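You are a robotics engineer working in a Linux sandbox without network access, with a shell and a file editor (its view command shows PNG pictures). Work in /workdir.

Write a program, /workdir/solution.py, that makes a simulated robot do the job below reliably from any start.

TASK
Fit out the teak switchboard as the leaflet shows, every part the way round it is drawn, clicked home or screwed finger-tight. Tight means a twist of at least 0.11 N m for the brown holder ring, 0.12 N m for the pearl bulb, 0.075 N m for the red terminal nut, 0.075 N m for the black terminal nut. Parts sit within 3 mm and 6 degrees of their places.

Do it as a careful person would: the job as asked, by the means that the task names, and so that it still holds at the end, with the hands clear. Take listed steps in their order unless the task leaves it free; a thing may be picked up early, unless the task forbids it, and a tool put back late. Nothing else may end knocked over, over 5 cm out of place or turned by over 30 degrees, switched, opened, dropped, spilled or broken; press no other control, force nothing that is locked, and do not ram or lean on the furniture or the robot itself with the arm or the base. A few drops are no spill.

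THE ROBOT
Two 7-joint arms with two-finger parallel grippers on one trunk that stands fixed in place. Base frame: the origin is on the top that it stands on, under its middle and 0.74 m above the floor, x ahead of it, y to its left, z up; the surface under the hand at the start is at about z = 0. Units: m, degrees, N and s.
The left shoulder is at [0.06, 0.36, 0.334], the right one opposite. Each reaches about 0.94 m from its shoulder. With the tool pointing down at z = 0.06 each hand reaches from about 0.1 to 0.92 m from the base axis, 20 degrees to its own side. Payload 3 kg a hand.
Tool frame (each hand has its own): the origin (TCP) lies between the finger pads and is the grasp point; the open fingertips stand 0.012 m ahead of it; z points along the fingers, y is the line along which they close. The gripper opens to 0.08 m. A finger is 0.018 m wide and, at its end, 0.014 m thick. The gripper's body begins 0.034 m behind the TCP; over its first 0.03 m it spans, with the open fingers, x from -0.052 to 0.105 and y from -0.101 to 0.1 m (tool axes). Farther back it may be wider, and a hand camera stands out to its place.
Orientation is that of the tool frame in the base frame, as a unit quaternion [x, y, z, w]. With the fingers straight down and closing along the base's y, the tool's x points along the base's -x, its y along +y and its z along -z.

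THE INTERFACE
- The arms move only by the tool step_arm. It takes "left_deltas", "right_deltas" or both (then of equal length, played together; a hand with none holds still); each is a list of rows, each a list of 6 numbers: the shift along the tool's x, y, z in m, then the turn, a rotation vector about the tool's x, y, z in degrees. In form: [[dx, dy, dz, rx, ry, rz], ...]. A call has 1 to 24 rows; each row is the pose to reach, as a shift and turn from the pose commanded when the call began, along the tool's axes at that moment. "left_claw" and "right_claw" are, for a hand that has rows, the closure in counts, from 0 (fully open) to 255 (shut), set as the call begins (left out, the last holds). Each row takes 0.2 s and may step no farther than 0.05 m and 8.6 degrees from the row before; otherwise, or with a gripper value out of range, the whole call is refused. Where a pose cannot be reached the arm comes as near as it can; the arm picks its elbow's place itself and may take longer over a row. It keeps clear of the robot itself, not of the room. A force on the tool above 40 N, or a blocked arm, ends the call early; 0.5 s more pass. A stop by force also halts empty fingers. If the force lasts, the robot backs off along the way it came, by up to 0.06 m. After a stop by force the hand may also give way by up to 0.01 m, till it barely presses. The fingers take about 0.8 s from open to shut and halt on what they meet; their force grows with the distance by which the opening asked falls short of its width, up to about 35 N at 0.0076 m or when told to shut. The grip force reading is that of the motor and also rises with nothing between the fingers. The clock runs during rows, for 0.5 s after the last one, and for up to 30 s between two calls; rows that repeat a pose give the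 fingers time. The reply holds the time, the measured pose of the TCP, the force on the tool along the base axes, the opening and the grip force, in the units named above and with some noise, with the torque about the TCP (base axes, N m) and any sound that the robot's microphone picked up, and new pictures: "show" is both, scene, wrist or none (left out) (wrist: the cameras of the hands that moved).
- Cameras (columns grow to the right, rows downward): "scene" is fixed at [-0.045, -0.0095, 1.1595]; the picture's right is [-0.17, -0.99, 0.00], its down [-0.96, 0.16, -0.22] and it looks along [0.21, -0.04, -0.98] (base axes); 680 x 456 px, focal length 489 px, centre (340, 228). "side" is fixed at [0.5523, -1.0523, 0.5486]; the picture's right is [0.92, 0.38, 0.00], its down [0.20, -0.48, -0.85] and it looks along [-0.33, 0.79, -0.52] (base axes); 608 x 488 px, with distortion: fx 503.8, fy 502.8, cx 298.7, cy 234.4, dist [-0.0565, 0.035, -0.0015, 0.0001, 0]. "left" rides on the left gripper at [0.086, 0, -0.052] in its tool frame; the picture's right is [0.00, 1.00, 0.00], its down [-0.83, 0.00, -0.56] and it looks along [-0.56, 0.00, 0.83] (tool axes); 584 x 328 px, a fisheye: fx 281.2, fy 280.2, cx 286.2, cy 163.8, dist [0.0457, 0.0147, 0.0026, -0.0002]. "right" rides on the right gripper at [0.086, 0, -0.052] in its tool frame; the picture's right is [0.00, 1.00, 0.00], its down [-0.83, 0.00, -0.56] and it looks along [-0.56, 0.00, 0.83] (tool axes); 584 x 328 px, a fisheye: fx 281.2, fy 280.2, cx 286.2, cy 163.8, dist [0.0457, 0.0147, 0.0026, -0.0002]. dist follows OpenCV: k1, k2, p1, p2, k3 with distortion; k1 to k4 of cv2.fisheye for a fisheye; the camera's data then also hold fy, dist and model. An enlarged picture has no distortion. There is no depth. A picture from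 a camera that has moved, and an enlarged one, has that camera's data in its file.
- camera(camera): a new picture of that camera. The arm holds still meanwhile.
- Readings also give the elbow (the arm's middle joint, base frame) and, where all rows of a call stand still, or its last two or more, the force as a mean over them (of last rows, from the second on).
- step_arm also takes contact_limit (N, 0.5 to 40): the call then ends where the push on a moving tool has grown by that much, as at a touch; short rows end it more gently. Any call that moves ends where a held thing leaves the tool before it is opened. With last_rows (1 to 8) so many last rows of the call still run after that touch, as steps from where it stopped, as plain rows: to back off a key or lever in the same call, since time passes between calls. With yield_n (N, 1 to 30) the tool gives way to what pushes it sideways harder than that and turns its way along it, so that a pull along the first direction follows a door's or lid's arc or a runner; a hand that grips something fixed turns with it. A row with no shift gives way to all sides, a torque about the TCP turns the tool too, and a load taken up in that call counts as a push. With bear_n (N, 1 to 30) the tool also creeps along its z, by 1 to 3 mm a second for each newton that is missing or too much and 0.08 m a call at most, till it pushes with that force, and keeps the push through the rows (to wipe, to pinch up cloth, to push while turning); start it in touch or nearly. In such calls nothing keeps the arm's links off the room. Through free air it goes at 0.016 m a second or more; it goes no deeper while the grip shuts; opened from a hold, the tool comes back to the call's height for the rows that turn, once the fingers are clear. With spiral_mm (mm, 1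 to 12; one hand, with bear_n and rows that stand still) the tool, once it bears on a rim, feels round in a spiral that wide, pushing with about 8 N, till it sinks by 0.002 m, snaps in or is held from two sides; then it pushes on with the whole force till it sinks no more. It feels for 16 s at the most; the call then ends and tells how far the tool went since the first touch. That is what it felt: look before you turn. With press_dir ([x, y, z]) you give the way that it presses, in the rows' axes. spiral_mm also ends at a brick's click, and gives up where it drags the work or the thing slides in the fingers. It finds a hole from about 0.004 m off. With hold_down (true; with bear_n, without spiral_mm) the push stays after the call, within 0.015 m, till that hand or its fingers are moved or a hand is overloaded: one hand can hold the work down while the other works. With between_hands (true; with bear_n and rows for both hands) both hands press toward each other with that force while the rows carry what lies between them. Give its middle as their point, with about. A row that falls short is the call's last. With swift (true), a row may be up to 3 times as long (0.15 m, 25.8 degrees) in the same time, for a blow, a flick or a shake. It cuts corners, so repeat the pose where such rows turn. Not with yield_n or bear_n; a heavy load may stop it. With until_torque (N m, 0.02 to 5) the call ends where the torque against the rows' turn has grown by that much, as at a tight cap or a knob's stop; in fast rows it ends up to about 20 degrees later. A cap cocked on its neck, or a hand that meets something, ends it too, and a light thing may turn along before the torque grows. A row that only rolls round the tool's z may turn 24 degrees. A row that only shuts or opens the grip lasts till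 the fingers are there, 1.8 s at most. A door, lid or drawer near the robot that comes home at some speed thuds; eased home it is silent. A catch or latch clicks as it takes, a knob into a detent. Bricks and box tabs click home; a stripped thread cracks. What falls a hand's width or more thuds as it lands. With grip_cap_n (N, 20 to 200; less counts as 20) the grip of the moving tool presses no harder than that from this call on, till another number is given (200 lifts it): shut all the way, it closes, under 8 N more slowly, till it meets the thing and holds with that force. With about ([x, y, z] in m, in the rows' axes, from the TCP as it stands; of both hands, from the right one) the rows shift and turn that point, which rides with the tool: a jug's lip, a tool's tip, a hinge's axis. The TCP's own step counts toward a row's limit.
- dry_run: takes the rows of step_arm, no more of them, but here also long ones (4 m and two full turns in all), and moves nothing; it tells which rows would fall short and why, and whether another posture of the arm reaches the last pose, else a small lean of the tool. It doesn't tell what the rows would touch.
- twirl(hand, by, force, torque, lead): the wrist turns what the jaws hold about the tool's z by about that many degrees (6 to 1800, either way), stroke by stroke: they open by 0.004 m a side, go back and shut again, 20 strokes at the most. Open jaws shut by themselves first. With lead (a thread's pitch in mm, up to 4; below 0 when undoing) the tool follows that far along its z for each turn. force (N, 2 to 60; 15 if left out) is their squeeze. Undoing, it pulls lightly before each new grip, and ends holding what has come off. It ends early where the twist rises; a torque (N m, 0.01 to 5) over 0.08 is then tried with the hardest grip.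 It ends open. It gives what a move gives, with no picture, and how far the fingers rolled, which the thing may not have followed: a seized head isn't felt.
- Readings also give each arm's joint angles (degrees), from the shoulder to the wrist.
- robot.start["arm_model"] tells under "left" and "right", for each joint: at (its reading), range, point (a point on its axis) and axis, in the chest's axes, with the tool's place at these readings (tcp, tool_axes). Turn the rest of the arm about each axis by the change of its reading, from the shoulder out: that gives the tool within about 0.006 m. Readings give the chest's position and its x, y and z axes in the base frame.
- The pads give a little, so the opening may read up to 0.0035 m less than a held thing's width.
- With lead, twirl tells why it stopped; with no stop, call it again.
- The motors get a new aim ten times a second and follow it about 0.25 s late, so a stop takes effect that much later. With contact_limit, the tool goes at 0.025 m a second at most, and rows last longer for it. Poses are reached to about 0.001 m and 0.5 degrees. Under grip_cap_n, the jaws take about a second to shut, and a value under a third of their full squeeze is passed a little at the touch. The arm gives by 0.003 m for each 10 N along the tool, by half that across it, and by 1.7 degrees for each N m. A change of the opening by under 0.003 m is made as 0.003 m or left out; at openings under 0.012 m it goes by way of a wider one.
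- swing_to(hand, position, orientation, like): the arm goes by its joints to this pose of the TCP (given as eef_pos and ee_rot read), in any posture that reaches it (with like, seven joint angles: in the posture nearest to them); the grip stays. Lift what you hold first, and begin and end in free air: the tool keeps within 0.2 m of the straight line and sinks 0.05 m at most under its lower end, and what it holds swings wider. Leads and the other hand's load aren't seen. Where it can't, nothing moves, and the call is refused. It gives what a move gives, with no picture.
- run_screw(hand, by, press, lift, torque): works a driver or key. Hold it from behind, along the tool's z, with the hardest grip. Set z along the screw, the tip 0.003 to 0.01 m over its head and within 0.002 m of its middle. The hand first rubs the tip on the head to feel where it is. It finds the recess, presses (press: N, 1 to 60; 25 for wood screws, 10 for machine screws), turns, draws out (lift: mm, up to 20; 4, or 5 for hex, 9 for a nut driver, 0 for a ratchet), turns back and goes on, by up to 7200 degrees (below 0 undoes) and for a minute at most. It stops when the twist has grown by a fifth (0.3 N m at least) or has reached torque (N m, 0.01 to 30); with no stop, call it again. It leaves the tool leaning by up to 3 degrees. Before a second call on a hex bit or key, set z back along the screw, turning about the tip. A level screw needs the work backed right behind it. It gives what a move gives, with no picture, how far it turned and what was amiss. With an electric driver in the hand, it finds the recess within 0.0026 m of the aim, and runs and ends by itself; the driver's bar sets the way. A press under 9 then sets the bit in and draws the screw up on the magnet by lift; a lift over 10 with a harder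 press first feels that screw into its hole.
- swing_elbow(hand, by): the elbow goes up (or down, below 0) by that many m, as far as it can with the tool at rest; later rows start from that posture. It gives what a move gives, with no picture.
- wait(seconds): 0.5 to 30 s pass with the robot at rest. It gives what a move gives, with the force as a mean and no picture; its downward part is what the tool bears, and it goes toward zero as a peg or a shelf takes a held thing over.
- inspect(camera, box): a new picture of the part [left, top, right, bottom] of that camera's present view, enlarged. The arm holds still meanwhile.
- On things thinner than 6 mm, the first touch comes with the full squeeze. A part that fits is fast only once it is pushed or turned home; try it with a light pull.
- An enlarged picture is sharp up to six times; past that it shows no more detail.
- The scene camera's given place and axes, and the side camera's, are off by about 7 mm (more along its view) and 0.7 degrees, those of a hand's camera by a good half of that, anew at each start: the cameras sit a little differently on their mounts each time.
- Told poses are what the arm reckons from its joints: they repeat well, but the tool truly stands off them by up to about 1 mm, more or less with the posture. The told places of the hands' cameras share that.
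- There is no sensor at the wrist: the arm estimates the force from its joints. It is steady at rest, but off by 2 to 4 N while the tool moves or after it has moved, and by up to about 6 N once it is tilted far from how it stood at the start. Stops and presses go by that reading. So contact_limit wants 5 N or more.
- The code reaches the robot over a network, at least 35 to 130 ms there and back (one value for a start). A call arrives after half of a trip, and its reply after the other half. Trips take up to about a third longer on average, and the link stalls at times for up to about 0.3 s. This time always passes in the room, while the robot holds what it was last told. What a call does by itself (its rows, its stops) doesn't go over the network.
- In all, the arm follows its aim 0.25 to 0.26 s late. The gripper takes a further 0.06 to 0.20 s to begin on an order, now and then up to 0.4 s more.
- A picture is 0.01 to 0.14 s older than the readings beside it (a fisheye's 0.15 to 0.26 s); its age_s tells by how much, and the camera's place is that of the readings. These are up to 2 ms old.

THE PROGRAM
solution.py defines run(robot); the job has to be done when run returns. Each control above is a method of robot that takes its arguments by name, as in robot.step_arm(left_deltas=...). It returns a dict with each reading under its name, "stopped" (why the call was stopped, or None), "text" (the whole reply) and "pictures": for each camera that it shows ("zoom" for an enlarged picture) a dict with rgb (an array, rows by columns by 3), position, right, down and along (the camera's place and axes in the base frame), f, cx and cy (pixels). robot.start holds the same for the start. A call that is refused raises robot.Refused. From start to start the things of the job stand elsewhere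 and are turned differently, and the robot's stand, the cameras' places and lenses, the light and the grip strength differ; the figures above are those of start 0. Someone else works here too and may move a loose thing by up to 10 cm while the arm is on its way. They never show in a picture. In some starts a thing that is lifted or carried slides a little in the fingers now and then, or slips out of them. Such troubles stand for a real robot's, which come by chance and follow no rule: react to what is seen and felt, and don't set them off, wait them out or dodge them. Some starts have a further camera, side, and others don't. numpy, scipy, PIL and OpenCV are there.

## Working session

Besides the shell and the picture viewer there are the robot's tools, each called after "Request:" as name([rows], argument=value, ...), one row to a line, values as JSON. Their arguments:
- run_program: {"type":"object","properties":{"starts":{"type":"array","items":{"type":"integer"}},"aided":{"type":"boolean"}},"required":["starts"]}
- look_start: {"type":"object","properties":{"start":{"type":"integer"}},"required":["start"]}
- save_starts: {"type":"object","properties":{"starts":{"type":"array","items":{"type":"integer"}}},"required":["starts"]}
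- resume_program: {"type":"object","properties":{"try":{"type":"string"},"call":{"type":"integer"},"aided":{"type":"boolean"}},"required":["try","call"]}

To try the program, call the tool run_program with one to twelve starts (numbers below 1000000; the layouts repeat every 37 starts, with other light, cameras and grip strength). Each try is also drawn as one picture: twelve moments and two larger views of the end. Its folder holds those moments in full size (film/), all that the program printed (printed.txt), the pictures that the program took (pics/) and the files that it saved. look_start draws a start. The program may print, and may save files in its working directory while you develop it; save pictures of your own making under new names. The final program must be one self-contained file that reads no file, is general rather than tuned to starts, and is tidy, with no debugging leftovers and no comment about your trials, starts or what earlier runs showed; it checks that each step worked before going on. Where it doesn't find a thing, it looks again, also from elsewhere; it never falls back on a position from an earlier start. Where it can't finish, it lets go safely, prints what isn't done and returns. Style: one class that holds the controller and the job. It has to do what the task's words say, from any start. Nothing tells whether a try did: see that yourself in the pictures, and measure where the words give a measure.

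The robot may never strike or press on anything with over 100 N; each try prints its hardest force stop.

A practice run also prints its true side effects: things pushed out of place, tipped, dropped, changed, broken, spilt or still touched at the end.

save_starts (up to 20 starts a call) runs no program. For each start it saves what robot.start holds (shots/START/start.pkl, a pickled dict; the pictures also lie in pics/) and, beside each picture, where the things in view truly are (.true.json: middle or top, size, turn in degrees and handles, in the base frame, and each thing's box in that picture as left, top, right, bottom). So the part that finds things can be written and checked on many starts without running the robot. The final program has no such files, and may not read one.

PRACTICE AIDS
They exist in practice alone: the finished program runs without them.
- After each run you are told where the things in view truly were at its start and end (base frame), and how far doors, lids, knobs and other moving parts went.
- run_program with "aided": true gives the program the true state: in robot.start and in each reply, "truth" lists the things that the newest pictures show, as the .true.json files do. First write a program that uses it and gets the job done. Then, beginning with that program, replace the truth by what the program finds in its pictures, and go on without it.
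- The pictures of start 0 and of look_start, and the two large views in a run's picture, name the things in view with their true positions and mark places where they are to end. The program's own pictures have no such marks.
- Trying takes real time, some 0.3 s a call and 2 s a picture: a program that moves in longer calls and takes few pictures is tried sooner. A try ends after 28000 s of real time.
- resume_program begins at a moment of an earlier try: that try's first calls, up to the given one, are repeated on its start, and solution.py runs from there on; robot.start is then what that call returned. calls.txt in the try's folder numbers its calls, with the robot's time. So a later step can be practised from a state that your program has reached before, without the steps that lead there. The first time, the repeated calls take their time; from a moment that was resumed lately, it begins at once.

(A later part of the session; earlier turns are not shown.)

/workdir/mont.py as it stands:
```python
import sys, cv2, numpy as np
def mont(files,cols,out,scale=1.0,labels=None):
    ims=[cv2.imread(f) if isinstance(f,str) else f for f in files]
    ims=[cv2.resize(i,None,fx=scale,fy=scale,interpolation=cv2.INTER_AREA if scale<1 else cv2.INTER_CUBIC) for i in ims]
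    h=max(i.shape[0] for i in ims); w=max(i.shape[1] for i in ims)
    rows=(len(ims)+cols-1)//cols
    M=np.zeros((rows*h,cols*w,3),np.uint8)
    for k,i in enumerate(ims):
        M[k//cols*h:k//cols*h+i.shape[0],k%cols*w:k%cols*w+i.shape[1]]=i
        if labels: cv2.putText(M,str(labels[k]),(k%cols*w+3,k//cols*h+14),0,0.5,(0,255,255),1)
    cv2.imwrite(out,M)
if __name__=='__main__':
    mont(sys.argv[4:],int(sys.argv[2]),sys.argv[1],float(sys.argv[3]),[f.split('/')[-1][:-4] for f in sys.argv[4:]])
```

```bash
cd /workdir; sed -n 475,612p runs/025_start396/log.txt | cut -c1-260; cat dev/z.py
```

```text
[871 p185 1798s]   took left 48.4 lean 0 [ 41  12   0 158   0   9 -49]
   held [-0.2 -0.4  0. ] -0.1 0.84
[874 p186 1802s]   load 
   board [0.7 0.1] 0.83
   board [0.7 0.1] 0.83
[876 p186 1806s]    step_arm  the force on the tool changed by as much as was asked []  [ 416.5 -118.7   72.1] 48.4
[877 p186 1882s]    twirl  the twist at the wrist rose to the torque asked for [] 1076.0 [ 416.1 -118.6   66.9] 73.1
[878 p186 1884s] PICK bulb left fit 0.6 cpu 143
   rest [0.1 0.4] 0 0.99
[885 p188 1895s]   measured 
   rest [ 0.2 -0.2] 0 0.93
[889 p189 1898s]   measured 
[892 p189 1906s]   took left 42.3 lean 0 [ -5   6  12 157  -4  16 -49]
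   held [ 0.1 -0.   1.8] -22.0 0.72
[895 p190 1911s]   load 
Setback: the bulb has shifted in the fingers.
   rest [-0.4 -0.1] 0 0.84
[900 p192 1918s]   measured 
   held [-4.5  0.1  1.5] 29.2 0.62
[901 p193 1918s]   load 
[903 p193 1924s]    step_arm  the force on the tool changed by as much as was asked []  [478.1 203.4  73.3] 41.9
Setback: the bulb met something on its way down.
   rest [0.7 0.3] 0 0.9
[908 p195 1928s]   measured 
   held [-1.1  0.5  0.4] -0.1 0.54
[909 p196 1928s]   load 
[911 p196 1933s]    step_arm  the force on the tool changed by as much as was asked []  [475.6 200.3  74.5] 41.9
Setback: the bulb met something on its way down.
   rest [ 0.  -0.1] 0 0.96
[916 p198 1938s]   measured 
   held [-1.6  0.4  1.7] -23.1 0.66
[917 p199 1938s]   load 
[919 p199 1943s]    step_arm  the force on the tool changed by as much as was asked []  [475.6 199.5  77.1] 41.9
Setback: the bulb met something on its way down.
   rest [-0.2  0. ] 0 0.81
[924 p201 1949s]   measured 
   held [-1.7 -0.3  1.7] -23.3 0.67
[925 p202 1949s]   load 
[927 p202 1953s]    step_arm  the force on the tool changed by as much as was asked []  [474.5 199.1  77.2] 41.9
Setback: the bulb met something on its way down.
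   rest [0.  0.2] 0 0.79
[932 p204 1958s]   measured 
   held [-1.5 -0.1  2. ] -23.4 0.75
[933 p205 1958s]   load 
[935 p205 1963s]    step_arm  the force on the tool changed by as much as was asked []  [475.7 199.   77.2] 41.9
Setback: the bulb met something on its way down.
   rest [-0.4 -0.3] 0 0.81
[940 p207 1971s]   measured 
   held [-2.  -0.   1.7] -23.4 0.73
[941 p208 1971s]   load 
[943 p208 1975s]    step_arm  the force on the tool changed by as much as was asked []  [474.5 199.8  77.1] 41.9
Setback: the bulb met something on its way down.
   rest [-0.1  0.5] 0 0.78
[948 p210 1982s]   measured 
   held [-2.2  0.3  1.6] -23.0 0.74
[949 p211 1982s]   load 
[951 p211 1987s]    step_arm  the force on the tool changed by as much as was asked []  [476.6 199.7  77.4] 41.9
Setback: the bulb met something on its way down.
   rest [ 0.1 -0.2] 0 0.79
[957 p213 1996s]   measured 
   held [-1.4 -0.2  1.6] -23.4 0.67
[958 p214 1996s]   load 
[960 p214 2001s]    step_arm  the force on the tool changed by as much as was asked []  [474.7 199.6  77.1] 41.9
Setback: the bulb met something on its way down.
   rest [0.4 0.4] 0 0.78
[965 p216 2008s]   measured 
   held [-1.6  0.3  2.1] -23.0 0.72
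[966 p217 2008s]   load 
[968 p217 2012s]    step_arm  the force on the tool changed by as much as was asked []  [476.6 198.8  77. ] 41.9
Setback: the bulb met something on its way down.
   rest [-0.2 -0.5] 0 0.79
[974 p219 2024s]   measured 
   held [-2.1  0.2  1.8] -22.8 0.7
[975 p220 2024s]   load 
[977 p220 2029s]    step_arm  the force on the tool changed by as much as was asked []  [476.1 199.6  77.1] 41.9
Setback: the bulb met something on its way down.
   rest [-0.1  0.1] 0 0.79
[982 p222 2034s]   measured 
   held [-2.3  0.1  1.4] -22.8 0.7
[983 p223 2034s]   load 
[985 p223 2039s]    step_arm  the force on the tool changed by as much as was asked []  [475.5 200.5  77.3] 41.9
Setback: the bulb met something on its way down.
   held [-2.4  0.   1.8] -22.9 0.68
[990 p225 2044s]   load 
[992 p225 2052s]   let go [220.3  94.5   0. ] off [ 0.9  0.2 -0.3] [ 29  10  29 156 -27  37  -4]
[994 p225 2055s] PICK bulb right fit 0.7 cpu 158
[1007 p226 2084s] hunt 0s bulb:0.52@[216  83  19]/78
Setback: the bulb has moved.
[1008 p226 2084s] PICK bulb right move 0.3 cpu 159
   rest [ 0.3 -1. ] 78 0.86
   rest [-2.5 -5.2] 78 0.52
[1012 p228 2088s]   measured 
   rest [-0.1  0.1] 78 0.83
[1015 p229 2091s]   measured 
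   rest [ 0.1 -0.1] 78 0.85
[1015 p229 2091s]   measured 
[1018 p229 2098s]   took right 43.2 lean 15 [ 70  19  -2 153  -9  -7   7]
   rest [1.  0.7] 0 0.93
[1022 p231 2103s]   measured 
   held [-1.   0.1  3. ] 31.0 0.99
[1023 p232 2103s]   load 
[1025 p232 2108s]    step_arm  the force on the tool changed by as much as was asked []  [473.8 200.4  72.8] 43.2
Setback: the bulb met something on its way down.
   rest [-2.  -0.1] 0 1.0
[1030 p234 2114s]   measured 
   held [-1.1 -0.8  2.9] 31.2 1.0
[1031 p235 2114s]   load 
[1033 p235 2119s]    step_arm  the force on the tool changed by as much as was asked []  [472.2 202.9  71.1] 43.2
Setback: the bulb met something on its way down.
Stopped: no way to go on was found.
   rest [-0.9  1.3] 0 1.0
[1038 p237 2126s]   measured 
   held [0.5 0.3 0.5] -0.0 0.95
[1039 p238 2126s]   load 
[1041 p238 2131s]    step_arm  the force on the tool changed by as much as was asked []  [475.6 200.3  69.8] 43.2
Setback: the bulb met something on its way down.
[1042 p238 2133s]    step_arm  the arm was blocked (hand on something outside) []  [514.  178.1  91.8] 43.2
[1045 p239 2139s] hunt 0s round rest:0.82@[480 198  12]/0
   rest [0.  0.2] 0 0.95
[1046 p240 2139s]   measured 
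   held [1.6 0.6 1.1] -0.1 0.8
[1047 p241 2139s]   load 
[1049 p241 2143s]    step_arm  the force on the tool changed by as much as was asked []  [473.3 197.9  72.3] 43.2
Setback: the bulb met something on its way down.
[1051 p241 2145s]   SHORT dry_run 20 right [473 153  94] [ 33  36  12 113 113  39  27] right hand would fall short: row 15, 16, 17, 18, 19, 20 (row 15: the arm would meet the other arm; short by 0.005 m and 12.0 degrees; another posture of the arm reaches the 
[1052 p241 2145s]   SHORT dry_run 22 right [473 153  94] [ 33  36  12 113 113  39  27] right hand would fall short: row 19, 20, 21, 22 (row 19: the arm would meet the other arm; short by 0.01 m and 0.0 degrees; another posture of the arm reaches the last pose)
   rest [-1.5 -3. ] 0 0.95
[1057 p243 2157s]   measured 
   held [ 1.5 -0.6  1.6] -0.1 0.88
[1058 p244 2157s]   load 
[1060 p244 2161s]    step_arm  the force on the tool changed by as much as was asked []  [475.  197.6  70.9] 43.2
Setback: the bulb met something on its way down.
[1062 p244 2167s]    step_arm  the force on the tool changed by as much as was asked []  [435.1 220.4  53.2] 43.2
[1062 p244 2167s]   let go [439.7 218.3   1.7] off [0. 0. 0.] [ 72  59  -2  76 -61  77 -44]
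Not fitted: bulb.
real 3652 cpu 165 MB 242
"""z.py OUT COLS SCALE RUN_start:p,p,... : montage of the p-th enlarged pictures"""
import sys,glob; sys.path.insert(0,'/workdir')
from mont import mont
import cv2
def zooms(run): return sorted(glob.glob(f'/workdir/runs/{run}/pics/*zoom.png'),key=lambda f:int(f.split('/')[-1].split('_')[0]))
if __name__=='__main__':
    fs=[];ls=[]
    for a in sys.argv[4:]:
        r,ps=a.split(':'); r=r.replace('_','_start'); Z=zooms(r)
        for p in ps.split(','):
            im=cv2.imread(Z[int(p)-1]); s=float(sys.argv[3])/max(im.shape); fs.append(cv2.resize(im,None,fx=s,fy=s,interpolation=cv2.INTER_AREA)); ls.append(f'{r} p{p}')
    mont(fs,int(sys.argv[2]),'/workdir/v/'+sys.argv[1]+'.png',1.0,ls)
```

```bash
cd /workdir; sed -n 1,380p src/h_robot.py
```

```text
# ---------------------------------------------------------------- the controller and the job

MOUNT = shift(0.086, 0, -0.052) @ turn(y=-34.25) @ turn(z=90)   # a hand's camera in its tool frame
SIGHT = turn(y=-26)[:3, 2]              # the middle of what that camera sees past the fingers
# Where a hand looks over the table from: its bearing and distance from its shoulder, and its tilt.
LOOKOUTS = ((-65, 0.33, 26), (-42, 0.47, 12), (-8, 0.47, 12), (0, 0.33, 26), (30, 0.47, 12), (65, 0.33, 26))
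PARKED = (120, 0.42, 12)                # turned this far, a shoulder leaves the other hand most room
LOOKOUT_HEIGHT = 0.38
WIDE_OPEN = 0.0805
ATTEMPTS = 16                           # for each part


def placed(things):
    return [(SHAPES[thing.kind].solids, thing.pose) for thing in things if thing.pose is not None]


class Fitter:
    """Drives the robot through the leaflet's steps. A step that goes wrong raises RuntimeError."""

    def __init__(self, robot):
        self.robot = robot
        self.readings = robot.start
        self.arms = {hand: read_arm(robot.start["arm_model"][hand], robot.start["chest position"]) for hand in HANDS}
        self.board = self.fixtures = self.relief = None
        self.draw_map()
        # For each camera: the error of its mount, the colour it gives to grey and where it sees the board.
        self.eyes = {hand: Record(error=np.eye(4), grey=np.ones(3), board=None) for hand in HANDS}
        # A thing that is `tumbled` may be any way up; one that is `loose` may lean on something.
        unknown = Record(pose=None, lost=True, fitted=False, tumbled=False, loose=0.0, seat=None)
        self.parts = [amended(unknown, kind=seat.kind, seat=seat, tumbled=seat.kind == "tester") for seat in SEATS]
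        self.round_rest = amended(unknown, kind="round rest")
        self.things = [*self.parts, self.round_rest, amended(unknown, kind="square rest")]
        self.mirages = []                               # sightings that a close look did not bear out
        self.snags = {hand: [] for hand in HANDS}       # poses of a hand that did not work out
        self.hand = HANDS[0]                            # the hand at work; the other one is parked
        self.bound_for = None                           # the grasp or set-down that it is making for
        self.load = None
        self.sounds = ""                                # what has been heard since a part was offered to its seat

    # ------------------------------------------------------------ moving

    def call(self, control, **arguments):
        try:
            reply = getattr(self.robot, control)(**arguments)
        except self.robot.Refused as refusal:
            raise RuntimeError(f"{control} was refused: {refusal}") from None
        if "left_eef_pos" in reply:
            self.readings = reply
        self.sounds += "".join(re.findall(r"heard:(.*)", reply["text"])).replace("click", "snap")
        return reply

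    @property
    def tool(self):
        pose = shift(*self.readings[self.hand + "_eef_pos"])
        pose[:3, :3] = Rotation.from_quat(self.readings[self.hand + "_ee_rot"]).as_matrix()
        return pose

    @property
    def opening(self):
        return self.readings[self.hand + "_grip_width"]

    @property
    def clicked(self):
        return self.sounds.count("snap") > self.sounds.count("pop")

    def others(self, thing):
        return [other for other in self.things if other is not thing]

    def draw_map(self, leaflet=None):
        """Note what stands fast: the robot and, once the leaflet is found, the bench with all on it."""
        self.fixtures = [(TRUNK, UPRIGHT)] + [(ARM_FOOT, shift(*arm.shoulder[:2])) for arm in self.arms.values()]
        self.relief = np.zeros(MAP_CELLS, np.float32)
        for solids, pose in self.fixtures:
            pile_up(self.relief, solids, pose, 5 * MM if solids is TRUNK else 20 * MM)
        if leaflet is not None:
            self.fixtures += [(BOARD.solids, self.board), (LEAFLET.solids, leaflet)]
            for solids, pose in (*self.fixtures[-2:], (BESIDE_TABLE, self.board), ([BEHIND_LEAFLET], leaflet)):
                pile_up(self.relief, solids, pose, 3 * MM if pose is leaflet else 0)

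    def room(self, without=None):
        """What the planning has to know of the surroundings."""
        relief = self.relief.copy()
        for solids, pose in placed(self.others(without)):
            pile_up(relief, solids, pose)
        return Record(layers=widen(relief), arms=self.arms, snags=self.snags, board=self.board)

    def rows(self, poses):
        """Poses as the robot takes them; their turns run on past half a circle."""
        rows, swing = [], np.zeros(3)
        for change in inverse(self.tool) @ np.array(poses):
            least = rotation_vector(change)
            swing = least + 360 * unit(least) * round((swing - least) @ unit(least) / 360)
            rows.append([*change[:3, 3].tolist(), *swing.tolist()])
        return {self.hand + "_deltas": rows}

    def shortfall(self, poses):
        """By how much the working hand would miss some poses on a way through them; a degree counts as a millimetre."""
        poses = poses[::-1][::1 + len(poses) // 24][::-1]
        text = self.call("dry_run", **self.rows(poses))["text"]
        return max((float(length) + MM * float(angle) + MM
                    for length, angle in re.findall(r"short by ([\d.]+) m and ([\d.]+)", text)), default=0.0)

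    def step(self, poses, opening=None, **options):
        """One call that takes the hand through some poses."""
        if opening is not None:
            options[self.hand + "_claw"] = int(np.clip(round(255 * (1 - opening / WIDE_OPEN)), 0, 255))
        return self.call("step_arm", **self.rows(poses), **options)

    def follow(self, poses, goal, **options):
        """Go through some poses and come to rest at a goal. Only a touch that was asked for may end that early."""
        poses = [*poses, goal, goal]
        for first in range(0, len(poses) - 1, 23):
            piece = poses[first:first + 24]
            stopped = self.step(piece, **options)["stopped"]
            self.check_load()
            if stopped and "contact_limit" in options:
                return
            if stopped or not close(self.tool, piece[-1], 0.012, 3):
                raise RuntimeError(f"the {self.hand} hand did not get through: {stopped or 'it fell short'}")

    def slide(self, goal, stride=0.02, **options):
        self.follow(paced(np.array([self.tool, goal]), stride), goal, **options)

    def feel(self, goal, by_way_of=None, stride=3.5 * MM):
        """Go gently toward a pose till something is touched; returns the distance that is left.

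        The hand goes slower near its shoulder, where the arm gives less.
        """
        corner = self.tool if by_way_of is None else by_way_of
        give = np.clip(np.sum((goal[:3, 3] - self.arms[self.hand].shoulder)[:2] ** 2) / 0.45 ** 2, 0.45, 1)
        self.follow(paced(np.array([self.tool, corner, goal]), give * stride), goal, contact_limit=7)
        return apart(self.tool, goal)[0]

    def travel(self, goal, floor=0.0, opening=None):
        cargo = np.zeros((0, 3))
        if self.load:
            cargo = carry(inverse(self.load.grasp), skin(SHAPES[self.load.thing.kind].solids, 0.012))
        tried = {}
        for rows in routes(self.room(), self.hand, self.tool, goal, max(self.opening, opening or 0), cargo, floor):
            tried.setdefault(self.shortfall(rows), rows)
            if 0 in tried:
                break
        if not tried:
            raise RuntimeError(f"the {self.hand} hand has no free way")
        self.follow(tried[min(tried)], goal, opening=opening)

    def lookout(self, bearing, distance, tilt):
        shoulder = self.arms[self.hand].shoulder
        return (shift(*shoulder[:2], LOOKOUT_HEIGHT) @ turn(z=np.sign(shoulder[1]) * bearing)
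                @ shift(distance) @ turn(y=tilt) @ DOWN)

    def posture(self, pose):
        return solve_arm(self.arms[self.hand], pose[None])[0][0]

    def twisted(self):
        """Whether the arm has strayed from the posture with the elbow up, which the planning counts on."""
        return np.abs(self.posture(self.tool) - self.readings[self.hand + "_joint angles"]).max() > 25

    def take_post(self, post, floor=0.2, opening=None):
        """Take the hand to a pose high in free air, and untwist the arm there."""
        for stuck in (False, True):
            with contextlib.suppress(RuntimeError):
                if stuck:
                    self.call("swing_elbow", hand=self.hand, by=0.4)
                    self.slide(shift(z=max(0, 0.22 - self.tool[2, 3])) @ self.tool)
                if opening or not close(self.tool, post, 0.02, 5):
                    self.travel(post, floor, opening)
                break
        with contextlib.suppress(RuntimeError):
            if self.tool[2, 3] > 0.18 and (self.twisted() or not close(self.tool, post, 0.02, 5)):
                self.call("swing_to", hand=self.hand, position=post[:3, 3].tolist(), like=self.posture(post).tolist(),
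                          orientation=Rotation.from_matrix(post[:3, :3]).as_quat().tolist())
        if not close(self.tool, post, 0.02, 5):
            raise RuntimeError(f"the {self.hand} hand does not get into free air")

    def face(self, pose):
        """Take the hand to a lookout that lies toward a pose."""
        shoulder = self.arms[self.hand].shoulder
        bearing = np.sign(shoulder[1]) * np.degrees(np.arctan2(*(pose[:3, 3] - shoulder)[1::-1]))
        self.take_post(self.lookout(np.clip(bearing, -42, 42), 0.45, 12), LOOKOUT_HEIGHT if self.board is None else 0.2)

    def park(self):
        if not close(self.tool, self.lookout(*PARKED), 0.02, 5):
            self.face(self.tool)
            self.take_post(self.lookout(*PARKED), LOOKOUT_HEIGHT)

    def use(self, hand):
        if hand != self.hand:
            self.park()
            self.hand = hand

    def hover(self, thing, way):
        """Bring an empty hand to where it looks at a thing before taking it."""
        self.use(way.hand)
        grasp = thing.pose @ way.grasp
        if self.tool[2, 3] > 0.3 or (self.twisted() and not close(self.tool, grasp, 0.15, 180)):
            self.face(grasp)
        self.bound_for = grasp
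        if not close(self.tool, withdrawn(grasp, HOVER), 0.004, 3):
            self.travel(withdrawn(grasp, HOVER), opening=way.opening)

    def back_off(self):
        """Rise from where the hand has worked, no farther than to where it looked from."""
        worked, self.bound_for = self.bound_for, None
        if worked is not None and close(self.tool, worked, HOVER - 0.01, 181):
            self.slide(withdrawn(self.tool, min(HOVER - apart(self.tool, worked)[0], 0.05)), 0.012)

        self.step([self.tool], opening)

    def check_load(self):
        if self.load and self.opening < 0.005:
            thing, self.load = self.load.thing, None
            thing.lost = thing.tumbled = True
            self.bound_for = None
            raise RuntimeError(f"the {thing.kind} slipped out of the fingers")

    def let_go(self, pose, gap):
        """Open the fingers and leave the load at a pose."""
        load, self.load = self.load, None
        load.thing.pose, load.thing.loose = pose, 0.0
        self.set_grip(load.width + 2 * gap)

    # ------------------------------------------------------------ looking

    def look(self, point, radius):
        """An enlarged picture, by the working hand's camera, of what lies about a point."""
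        lens = self.robot.start["pictures"][self.hand]
        size = np.array(lens["rgb"].shape[1::-1])
        ray = carry(inverse(self.tool @ MOUNT), point)
        middle = np.clip((lens["cx"], lens["cy"]) + lens["f"] * unit(ray[:2]) * np.arccos(unit(ray)[2]), 40, size - 40)
        half = np.minimum(lens["f"] * np.arctan(radius / np.linalg.norm(ray)), np.minimum(middle, size - middle))
        box = [int(edge) for edge in (*middle - half, *middle + half)]
        view = make_view(self.call("inspect", camera=self.hand, box=box)["pictures"]["zoom"])
        view.eye, view.fingers = self.eyes[self.hand], [(fingers(self.opening), self.tool)]
        view.pose = view.told @ view.eye.error
        return view

    def cargo(self):
        return [(SHAPES[self.load.thing.kind].solids, self.tool @ inverse(self.load.grasp))] if self.load else []

    def sweep(self, swerve):
        """Pictures of the whole table by both hands; swerve turns their lookouts aside."""
        views = []
        for hand in (self.hand, *set(HANDS) - {self.hand}):
            self.use(hand)
            for bearing, distance, tilt in LOOKOUTS:
                self.take_post(self.lookout(bearing + swerve, distance, tilt), LOOKOUT_HEIGHT, WIDE_OPEN)
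                views.append(self.look(carry(self.tool, MOUNT[:3, 3] + SIGHT), 0.6))
        return views

    def vantages(self, point, distance, rolls, tilts):
        """Poses from which the working hand can look at a point, those with a middling roll and tilt first."""
        arm = self.arms[self.hand]
        bearing = np.degrees(np.arctan2(*(point - arm.shoulder)[1::-1]))
        ways = [Record(hand=self.hand, opening=WIDE_OPEN, width=WIDE_OPEN,
                       cost=(abs(roll - np.mean(rolls)) + abs(tilt - np.mean(tilts))) / 10,
                       grasp=turn(z=bearing - arm.sense * roll) @ turn(y=tilt) @ DOWN @ shift(*-MOUNT[:3, 3] - distance * SIGHT))
                for roll in rolls for tilt in tilts]
        return [shift(*point) @ way.grasp for way in possible(self.room(), ways, shift(*point))]

    def circle_board(self, swerve):
        """Pictures of the board by the working hand, from all the sides that it can get to."""
        middle, views = self.board[:3, 3], []
        for roll, tilt in ((50, 15), (-20, 26), (-90, 5), (-160, 0)):
            for pose in self.vantages(middle, 0.27, roll + swerve + np.arange(-30, 31, 15), tilt + np.arange(-30, 31, 10))[:1]:
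                self.travel(pose, 0.2)
                views.append(self.look(middle, 0.15))
        return views

    def peer_at(self, thing):
        """Move the hand for a second look at a thing, to where the least of it is hidden."""
        spots = carry(thing.pose, SHAPES[thing.kind].spots)

        def drawback(tool):
            lens = carry(tool, MOUNT[:3, 3])
            covered = [np.less(*pierce(carry(inverse(pose), lens), (spots - lens) @ pose[:3, :3], body))
                       for solids, pose in self.fixtures + placed(self.others(thing)) for body in solids]
            return np.any(covered, 0).mean() + apart(tool, self.tool)[1] / 1000

        aside = shift(z=0.02) @ self.tool @ shift(x=-0.04)
        self.travel(min([aside, *self.vantages(middle_of(thing), 0.2, range(-180, 91, 30), range(-14, 57, 10))], key=drawback))

    def get_bearings(self, swerve):
        """Find the board and the leaflet, learn how the cameras sit, and find the parts."""
        for self.hand in sorted(HANDS, key=lambda hand: -self.readings[hand + "_eef_pos"][2]):
            self.park()
        views = self.sweep(swerve)
        board, support = find_board(views)
        if support < 0.35:
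            raise RuntimeError("the board is not to be seen")
        self.board = board
        self.draw_map(find_leaflet(views, board))
        for hand in HANDS:
            self.use(hand)
            eye, nearer = self.eyes[hand], self.circle_board(swerve)
            views += nearer
            eye.board, eye.error, support = calibrate(
                [view for view in views if view.eye is eye and glimpse(view, board[:3, 3])[1]], board)
            if support < 0.6 or not nearer:
                raise RuntimeError(f"the {hand} camera does not show the board clearly")
        self.board = between(*(eye.board for eye in self.eyes.values()), [0.5])[0]
        for view in views:
            view.pose = view.told @ view.eye.error
        self.draw_map(find_leaflet(views, self.board))
        for eye in self.eyes.values():
            grey = np.median(np.vstack([self.see_table(view) for view in views if view.eye is eye]), 0)
            eye.grey = grey / grey.mean()
        self.take_stock(views, zeal=1)

    def see_table(self, view, table=TABLE):
        """Mark where a view shows the table; returns the colours there."""
        view.depth = depth_of(view, self.fixtures + view.fingers + self.cargo())
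        view.table = depth_of(view, [([table], self.board)]) < view.depth
        return cv2.resize(view.rgb, view.table.shape[::-1], interpolation=cv2.INTER_AREA)[view.table]

    def take_stock(self, views, zeal=0.85):
        """Check the loose things that some views should show, and look in them for those that are lost.

        zeal scales the merit of each sighting; from 1 on, the search takes in the unlikely places too.
        """
        for view in views:
            self.see_table(view, WIDER_TABLE if zeal > 1 else TABLE)
            study(view, view.table, view.eye.grey)
        for thing in self.things:
            if thing.pose is not None and not thing.fitted:
                clear = [amended(view, depth=np.minimum(view.depth, depth_of(view, placed(self.others(thing)))))
                         for view in views if glimpse(view, middle_of(thing))[1]]
                if any(share_shown(view, SHAPES[thing.kind], thing.pose) > 0.9 for view in clear):
                    thing.lost = fit_resting(clear, SHAPES[thing.kind], thing.pose)[1] < 0.3 or (thing.lost and zeal >= 1)
        lost = [thing for thing in self.things if thing.lost]
        for thing, one in zip(lost, self.hunt(views, lost, zeal)):
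            if one:
                thing.pose, thing.loose, thing.lost = one.pose, one.loose, False
                thing.tumbled |= lean(one.pose) > 20

    def hunt(self, views, lost, zeal):
        """A sighting, or None, for each lost thing: standing, else lying, else leaning, else on the board."""
        found, chosen = [], [None] * len(lost)
        for stage, enough in enumerate((1, 1, 0.7, 0.55)[:4 if zeal >= 1 else 2]):
            settled = [one and (one.merit > enough * max(zeal, 1) or not thing.tumbled) for thing, one in zip(lost, chosen)]
            kinds = {thing.kind for thing, sure in zip(lost, settled) if not sure and (thing.seat or stage == 0)}
            known = [thing for thing in self.things if not thing.lost] + list(itertools.compress(chosen, settled))
            for view in views if kinds else []:
                ground = view.table if stage < 3 else depth_of(view, [(BOARD.solids, self.board)]) < FAR
                view.unexplained = cv2.resize(np.float32(ground & (depth_of(view, placed(known)) == FAR)), tuple(view.size // 2))
            for kind in sorted(kinds):
                for form, stances in guises(SHAPES[kind], stage):
                    for one in sightings(views, form, stances, 10 * (stage > 1)):
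                        one.kind = kind
                        one.merit *= self.credit(one, known) * zeal * (0.9 if one.loose else 1)
                        found.append(one)
            chosen = share_out(found, [thing.kind for thing in lost])
        return chosen

    def credit(self, one, known):
        """How far to believe a sighting: not at all inside something else, and less where one has misled."""
        middle, form = middle_of(one), SHAPES[one.kind]
        core = carry(one.pose, (form.middle + skin(form.solids, 8 * MM)) / 2)
        inside = core[:, 2] < 0
        for solids, pose in self.fixtures + placed(other for other in known if (one.kind, other.kind) != ("bulb", "round rest")):
            for body in solids:
                inside |= (carry(inverse(pose), core) @ body.planes[:, :3].T + body.planes[:, 3]).max(1) < 2 * MM
        if inside.mean() > 0.15:
            return 0.0
        return 0.7 ** sum(mirage.kind == one.kind and np.linalg.norm(middle_of(mirage) - middle) < 0.01
                          and mirage.pose[:3, 2] @ one.pose[:3, 2] > 0.9 for mirage in self.mirages)

    def doubt(self, thing):
        self.mirages.append(amended(thing))
        thing.lost = True

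    def search(self, thing):
        """Look for a lost thing all over the table and the board, each time from other places."""
        for swerve, zeal in ((0, 1), (12, 1.15), (-10, 1.4)):
            self.take_stock(self.sweep(swerve) + self.circle_board(swerve), zeal)
            if not thing.lost:
                return
        raise LookupError(f"the {thing.kind} is nowhere to be seen")
```

```bash
cd /workdir; sed -n 380,710p src/h_robot.py
```

```text
    def look_at(self, thing):
        view = self.look(middle_of(thing), SHAPES[thing.kind].radius + 0.02)
        view.depth = depth_of(view, self.fixtures + view.fingers + self.cargo() + placed(self.others(thing)))
        view.blocked = share_shown(view, SHAPES[thing.kind], thing.pose) < 0.5
        return view

    def measure(self, thing, views, changes=()):
        """Measure where a thing rests; changes are turns of it that might suit the views better."""
        form = SHAPES[thing.kind]
        if changes:
            form = amended(form, marks=form.marks + form.ends)

        def fitted(pose, trust):
            pose, support = fit_resting(views, form, pose, (5, 4, 3, 2, 1.2, 1), thing.loose)
            return evidence(views, form, pose, support + trust), pose, support

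        fits = [fitted(thing.pose, 0.015)]
        fits += [fitted(turned_over(amended(thing, pose=fits[0][1]), change), 0) for change in changes]
        if changes and max(fit[2] for fit in fits) < 0.8:
            fits += [fitted(pose, -0.05) for pose in poses_at(thing)]
        _, pose, support = max(fits, key=lambda fit: fit[0])
        if support < 0.42:
            self.doubt(thing)
            raise RuntimeError(f"the {thing.kind} is not where it seemed to be")
        thing.pose = pose

    def tell_apart(self, thing, view):
        """The two square modules look alike from afar, but only the outlet has deep black holes."""
        twins = {part.kind: part for part in self.parts if part.kind in ("regulator", "outlet") and not part.fitted}
        if len(twins) == 2 and thing.kind in twins and lean(thing.pose) < 20:
            if (read_ink(view, SHAPES["outlet"], thing.pose)[1] > 0.45) != (thing.kind == "outlet"):
                for part, other in zip(twins.values(), [amended(twin) for twin in reversed(twins.values())]):
                    part.pose, part.lost, part.tumbled, part.loose = other.pose, other.lost, other.tumbled, other.loose
                self.bound_for = None
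                raise RuntimeError("the regulator and the outlet were taken for each other")

    def examine(self, thing):
        """From above a thing, see that it is still there and which way up and round it is. Returns the view."""
        form, expected = SHAPES[thing.kind], middle_of(thing)
        self.take_stock([self.look(expected, 0.18)])
        if np.linalg.norm(middle_of(thing) - expected) > 0.015:
            raise RuntimeError(f"the {thing.kind} has moved")
        changes = [turn(y=flip) @ turn(z=spin) for flip in (0, 180) for spin in range(0, form.alike or 90, 90)]
        for again in (False, True):
            if again:
                self.peer_at(thing)
            view = self.look_at(thing)
            if view.blocked:
                continue
            self.measure(thing, [view], changes[1:] if thing.tumbled else ())
            thing.lost = False
            self.tell_apart(thing, view)
            if not len(form.ink):
                return view
            pose, clearness = read_ink(view, form, thing.pose)
            if clearness > 0.06 and (form.alike or lean(pose) < 20):
                thing.pose = turned_over(thing, inverse(thing.pose) @ pose)
                self.measure(thing, [view])
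            if clearness > 0.06 or lean(pose) > 20:
                return view
        if thing.tumbled and view.blocked:
            self.doubt(thing)
        elif thing.tumbled:
            thing.pose = turned_over(thing, turn(y=180))
        raise RuntimeError(f"the face of the {thing.kind} is not to be seen")

    def see_load(self, wary):
        """See how the load sits in the fingers. Returns the view, and whether that shows it plainly."""
        load, form = self.load, SHAPES[self.load.thing.kind]
        view = self.look(carry(self.tool @ inverse(load.grasp), form.middle / 2), form.radius + 0.04)
        view.depth = depth_of(view, self.fixtures + view.fingers + placed(self.things))
        held, support = fit_held(view, form, self.tool, inverse(load.square), wary)
        if support > 0.5:
            load.grasp = inverse(held)
        return view, support > 0.55

    # ------------------------------------------------------------ handling

    def choose(self, thing, searches):
        """The best way to take a thing, or None: to fit it if that goes well from where it is, else to move it."""
        room, choices = self.room(without=thing), []
        for search in (None, *searches):
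            if search:
                ways = possible(room, ways_to_lift(SHAPES[thing.kind], thing.pose, *search), thing.pose)
                ways = ways_to_move(room, thing, ways, self.rests_for(thing))
            else:
                ways = possible(room, ways_to_fit(room, thing.seat), thing.pose)
            for way in ways:
                way.cost += apart(self.tool, thing.pose @ way.grasp)[1] / 400 if way.hand == self.hand else 0.5
            for way in ranked(ways)[:25]:
                grasp = thing.pose @ way.grasp
                cramped = way.hand == self.hand and grasp[0, 3] < 0.3 and close(self.tool, grasp, 0.15, 60)
                short = self.shortfall([withdrawn(grasp, 0.04), grasp]) / MM if cramped else 0
                choices = ranked([*choices, amended(way, cost=way.cost + short, strain=way.strain + short)])
                if not short:
                    break
            if choices and choices[0].strain < 3.3 and choices[0].cost < DEAD_END / 2:
                break
        return choices[0] if choices else None

    def rests_for(self, thing):
        rest = self.round_rest
        return [rest.pose[:3, 3]] if thing.kind == "bulb" and not rest.lost else []

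    def pick_for(self, part):
        """Take a part or, if it is hemmed in, one of its neighbours."""
        def distance(other):
            return np.linalg.norm(middle_of(other) - middle_of(part))

        near = [other for other in self.parts if not other.fitted and not other.lost and distance(other) < 0.14]
        for thing, searches in [(thing, SEARCHES) for thing in sorted(near, key=distance)] + [(part, [LAST_RESORT])]:
            way = self.choose(thing, searches)
            if way:
                return self.pick(thing, way, searches)
        self.doubt(part)
        raise RuntimeError(f"neither hand can get at the {part.kind}")

    def pick(self, thing, way, searches):
        """Take a thing, measuring it on the way down."""
        self.hover(thing, way)
        first = self.examine(thing)
        way = self.choose(thing, searches)
        if not way:
            raise RuntimeError(f"the {thing.kind} is hemmed in")
        self.hover(thing, way)
        reach = 0.016 - carry(inverse(way.grasp), SHAPES[thing.kind].corners)[:, 2].min()
        self.slide(withdrawn(self.bound_for, reach + 0.012), opening=way.opening)
        second = self.look_at(thing)
        if not second.blocked:
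            self.measure(thing, [second])
            if thing.loose or self.tool[2, 0] < -0.1:
                self.measure(thing, [first, second])
        grasp = thing.pose @ way.grasp
        if self.feel(grasp, by_way_of=withdrawn(grasp, reach)) > (4 if way.goal is None else 2.5) * MM:
            raise RuntimeError(f"the fingers met something on their way to the {thing.kind}")
        self.set_grip(0)
        if self.opening < 0.008 or (way.goal is not None and not -4.5 * MM < self.opening - way.width < 2 * MM):
            self.set_grip(way.opening)
            raise RuntimeError(f"the fingers missed the {thing.kind}")
        self.load, thing.pose = amended(way, thing=thing, square=way.grasp), None
        self.slide(withdrawn(grasp, 0.035), 0.012)
        self.bound_for = None

    def set_down(self):
        """Leave the load on a free spot of the table."""
        load, thing = self.load, self.load.thing
        moves = ways_to_move(self.room(), thing, [amended(load, cost=0)], self.rests_for(thing))
        if not moves:
            raise RuntimeError(f"there is nowhere to leave the {thing.kind}")
        place = moves[0].place
        self.bound_for = place @ load.grasp
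        self.travel(withdrawn(self.bound_for, HOVER))
        self.take_stock([self.look(place[:3, 3], 0.18)])
        if not possible(self.room(), [load], place):
            raise RuntimeError("the spot is not free any more")
        for rest in self.rests_for(thing):
            if np.linalg.norm(rest - place[:3, 3]) < 0.01:
                self.measure(self.round_rest, [self.look_at(self.round_rest)])
                place = shift(*self.round_rest.pose[:3, 3] - rest) @ place
        self.see_load(wary=not close(load.grasp, load.square, 3 * MM, 3))
        goal = place @ load.grasp
        goal = shift(z=dip(goal, -MM) - 0.5 * MM) @ goal
        self.slide(shift(z=0.035) @ goal)
        if self.feel(goal) > 0.01:
            raise RuntimeError(f"the {thing.kind} met something on its way down")
        self.let_go(grounded(SHAPES[thing.kind], place), PICK_GAP)
        thing.pose = turned_over(thing, UPRIGHT)
        self.back_off()

    def aim(self, wary):
        """Bring the load just over its seat, by a picture of both. Returns the part's pose when it is home."""
        load, seat, board = self.load, self.load.thing.seat, self.eyes[self.hand].board
        self.bound_for = board @ load.goal @ load.grasp
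        self.travel(shift(z=seat.depth + 0.014) @ self.bound_for)
        view, plain = self.see_load(wary)
        if not plain or not close(load.grasp, load.square, 0.012, 8):
            raise RuntimeError(f"the {seat.kind} has shifted in the fingers")
        view.depth = depth_of(view, view.fingers + self.cargo() + placed(self.things))
        seen, support = max((fit_pose([view], BOARD, board, (1, 1, 0, 0, 0, 0), (*wide, 2, 1.5, 1)) for wide in ((), (3.5, 3))),
                            key=lambda fit: fit[1])
        home = (seen if support > 0.5 else board) @ load.goal
        self.feel(shift(z=seat.depth + 0.002) @ home @ load.grasp)
        return home

    def press(self, force, rows=3, **options):
        self.step([self.tool] * rows, bear_n=force, press_dir=(-self.tool[2, :3]).tolist(), **options)
        self.check_load()

    def shove(self):
        """Push straight down firmly, then ease off."""
        self.press(29, rows=14)
        self.press(4, rows=10)

    def height_over(self, home):
        """How far the load is above a pose; infinite if it has strayed aside."""
        *aside, height = (self.tool @ inverse(self.load.grasp) - home)[:3, 3]
        return height if np.hypot(*aside) < 5.5 * MM else np.inf

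    def push_home(self):
        """Push the load into its seat till it clicks; if it binds in the grip, finish with the shut fingers' tips."""
        load, thing, self.sounds = self.load, self.load.thing, ""
        for spiral in (3, 5, 7):
            home = self.aim(wary=spiral > 3)
            self.press(20, spiral_mm=spiral)
            if not self.clicked and self.height_over(home) < thing.seat.depth - 3 * MM:
                self.shove()
            if "snap" in self.sounds or self.height_over(home) < 4 * MM:
                break
            self.feel(shift(z=thing.seat.depth + 0.004) @ home @ load.grasp)
        else:
            raise RuntimeError(f"the {thing.kind} does not find its way in")
        self.let_go(home, SEAT_GAP)
        on_top = shift(z=dip(home @ load.square, carry(home, SHAPES[thing.kind].corners)[:, 2].max())) @ home @ load.square
        for _ in range(2):
            if not self.clicked:
                self.slide(shift(z=0.008 + (on_top - self.tool)[2, 3]) @ self.tool, 0.012)
                self.set_grip(0)
                self.feel(shift(z=-0.004) @ on_top, by_way_of=shift(z=0.008) @ on_top, stride=1.8 * MM)
                self.shove()
        if "snap" not in self.sounds:
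            raise RuntimeError(f"the {thing.kind} does not click home")

    def screw_home(self):
        """Set the load on its thread and turn it till it is tight."""
        load, thing, thread = self.load, self.load.thing, self.load.thing.seat.thread
        for spiral in (3, 5, 7):
            home = self.aim(wary=spiral > 3)
            self.feel(shift(z=thread.length - 3 * MM) @ home @ load.grasp)
            if self.height_over(home) > thread.length + 1.5 * MM:
                self.press(8, spiral_mm=spiral)
            if self.height_over(home) < thread.length + 1.5 * MM:
                break
        else:
            raise RuntimeError(f"the {thing.kind} does not find its thread")
        if not close(load.grasp, load.square, 2 * MM, 2):
            self.set_grip(load.width + 2 * SEAT_GAP)
            self.slide(shift(z=thread.length) @ home @ load.square, 3 * MM)
        self.load, thing.pose, thing.loose = None, shift(z=thread.length) @ home, 10.0
        self.tighten(thing.kind, thread)
        thing.pose = home

    def tighten(self, kind, thread):
        """Turn what is between the fingers down its whole thread, till it takes the torque."""
        needed, rolled = 360 * thread.length / MM / thread.pitch, 0.0
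        for _ in range(6):
            reply = self.call("twirl", hand=self.hand, by=min(1440, 1.5 * needed - rolled + 10), force=15,
                              torque=thread.torque, lead=thread.pitch)
            rolled += abs(reply.get("fingers rolled", 0))
            if "torque asked" in (reply["stopped"] or ""):
                if rolled > 0.7 * needed:
                    return
                self.call("twirl", hand=self.hand, by=-rolled - 90, force=30, lead=-thread.pitch)
                self.set_grip(self.opening + 2 * SEAT_GAP)
                raise RuntimeError(f"the {kind} sat askew on its thread")
            if rolled > 1.5 * needed or self.opening < 0.005:
                break
        raise RuntimeError(f"the {kind} does not screw home")

    # ------------------------------------------------------------ the job

    def persist(self, task, attempts):
        """Call task(attempt) till it tells that it is done, backing off after each setback."""
        for attempt in range(attempts):
            try:
                if task(attempt):
                    return
            except RuntimeError as setback:
                print(f"Setback: {setback}.")
                if self.bound_for is not None:
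                    self.snags[self.hand].append(self.bound_for)
                with contextlib.suppress(RuntimeError):
                    self.back_off()
        raise LookupError("no way to go on was found")

    def advance(self, part):
        """Take a part one move nearer to its seat; tells whether it is home."""
        if part.fitted:
            return True
        if self.load:
            self.set_down()
        if part.lost:
            self.search(part)
        self.pick_for(part)
        if self.load.thing is not part or self.load.goal is None:
            return False
        part.tumbled = True
        if part.seat.thread:
            self.screw_home()
        else:
            self.push_home()
        part.fitted = True
        self.back_off()
        return True

    def review(self):
        """Look the finished board over; a part that does not show at its seat does not count as fitted."""
        views = self.circle_board(0)
        for part in self.parts:
            for view in views:
                view.depth = depth_of(view, self.fixtures + view.fingers + placed(self.others(part)))
            part.fitted = fit_resting(views, SHAPES[part.kind], part.pose, (2, 1))[1] > 0.25

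    def stand_clear(self, attempt):
        """Leave any load on a free spot or, failing that, on what lies under it, and park the hand."""
        if self.load and attempt < 3:
            self.set_down()
        elif self.load:
            self.feel(shift(z=-self.tool[2, 3]) @ self.tool)
            self.let_go(self.tool @ inverse(self.load.grasp), PICK_GAP)
        self.park()
        return True

    def run(self):
        try:
            self.persist(lambda attempt: self.get_bearings(8 * attempt) or True, 3)
            for part in self.parts:
                self.persist(lambda attempt: self.advance(part), ATTEMPTS)
            self.persist(lambda attempt: self.review() or True, 2)
        except LookupError as failure:
            print(f"Stopped: {failure}.")
        with contextlib.suppress(LookupError):
            self.persist(self.stand_clear, 6)
        left = [part.kind for part in self.parts if not part.fitted]
        print(f"Not fitted: {', '.join(left)}." if left else "The switchboard is fitted out.")


def run(robot):
    Fitter(robot).run()
```

```bash
cd /workdir; python dev/z.py b396 4 400 025_396:187,188,189,190,191,192,193,196,225,226,228,229,232,235,238,244
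```

```text
(no output)
```

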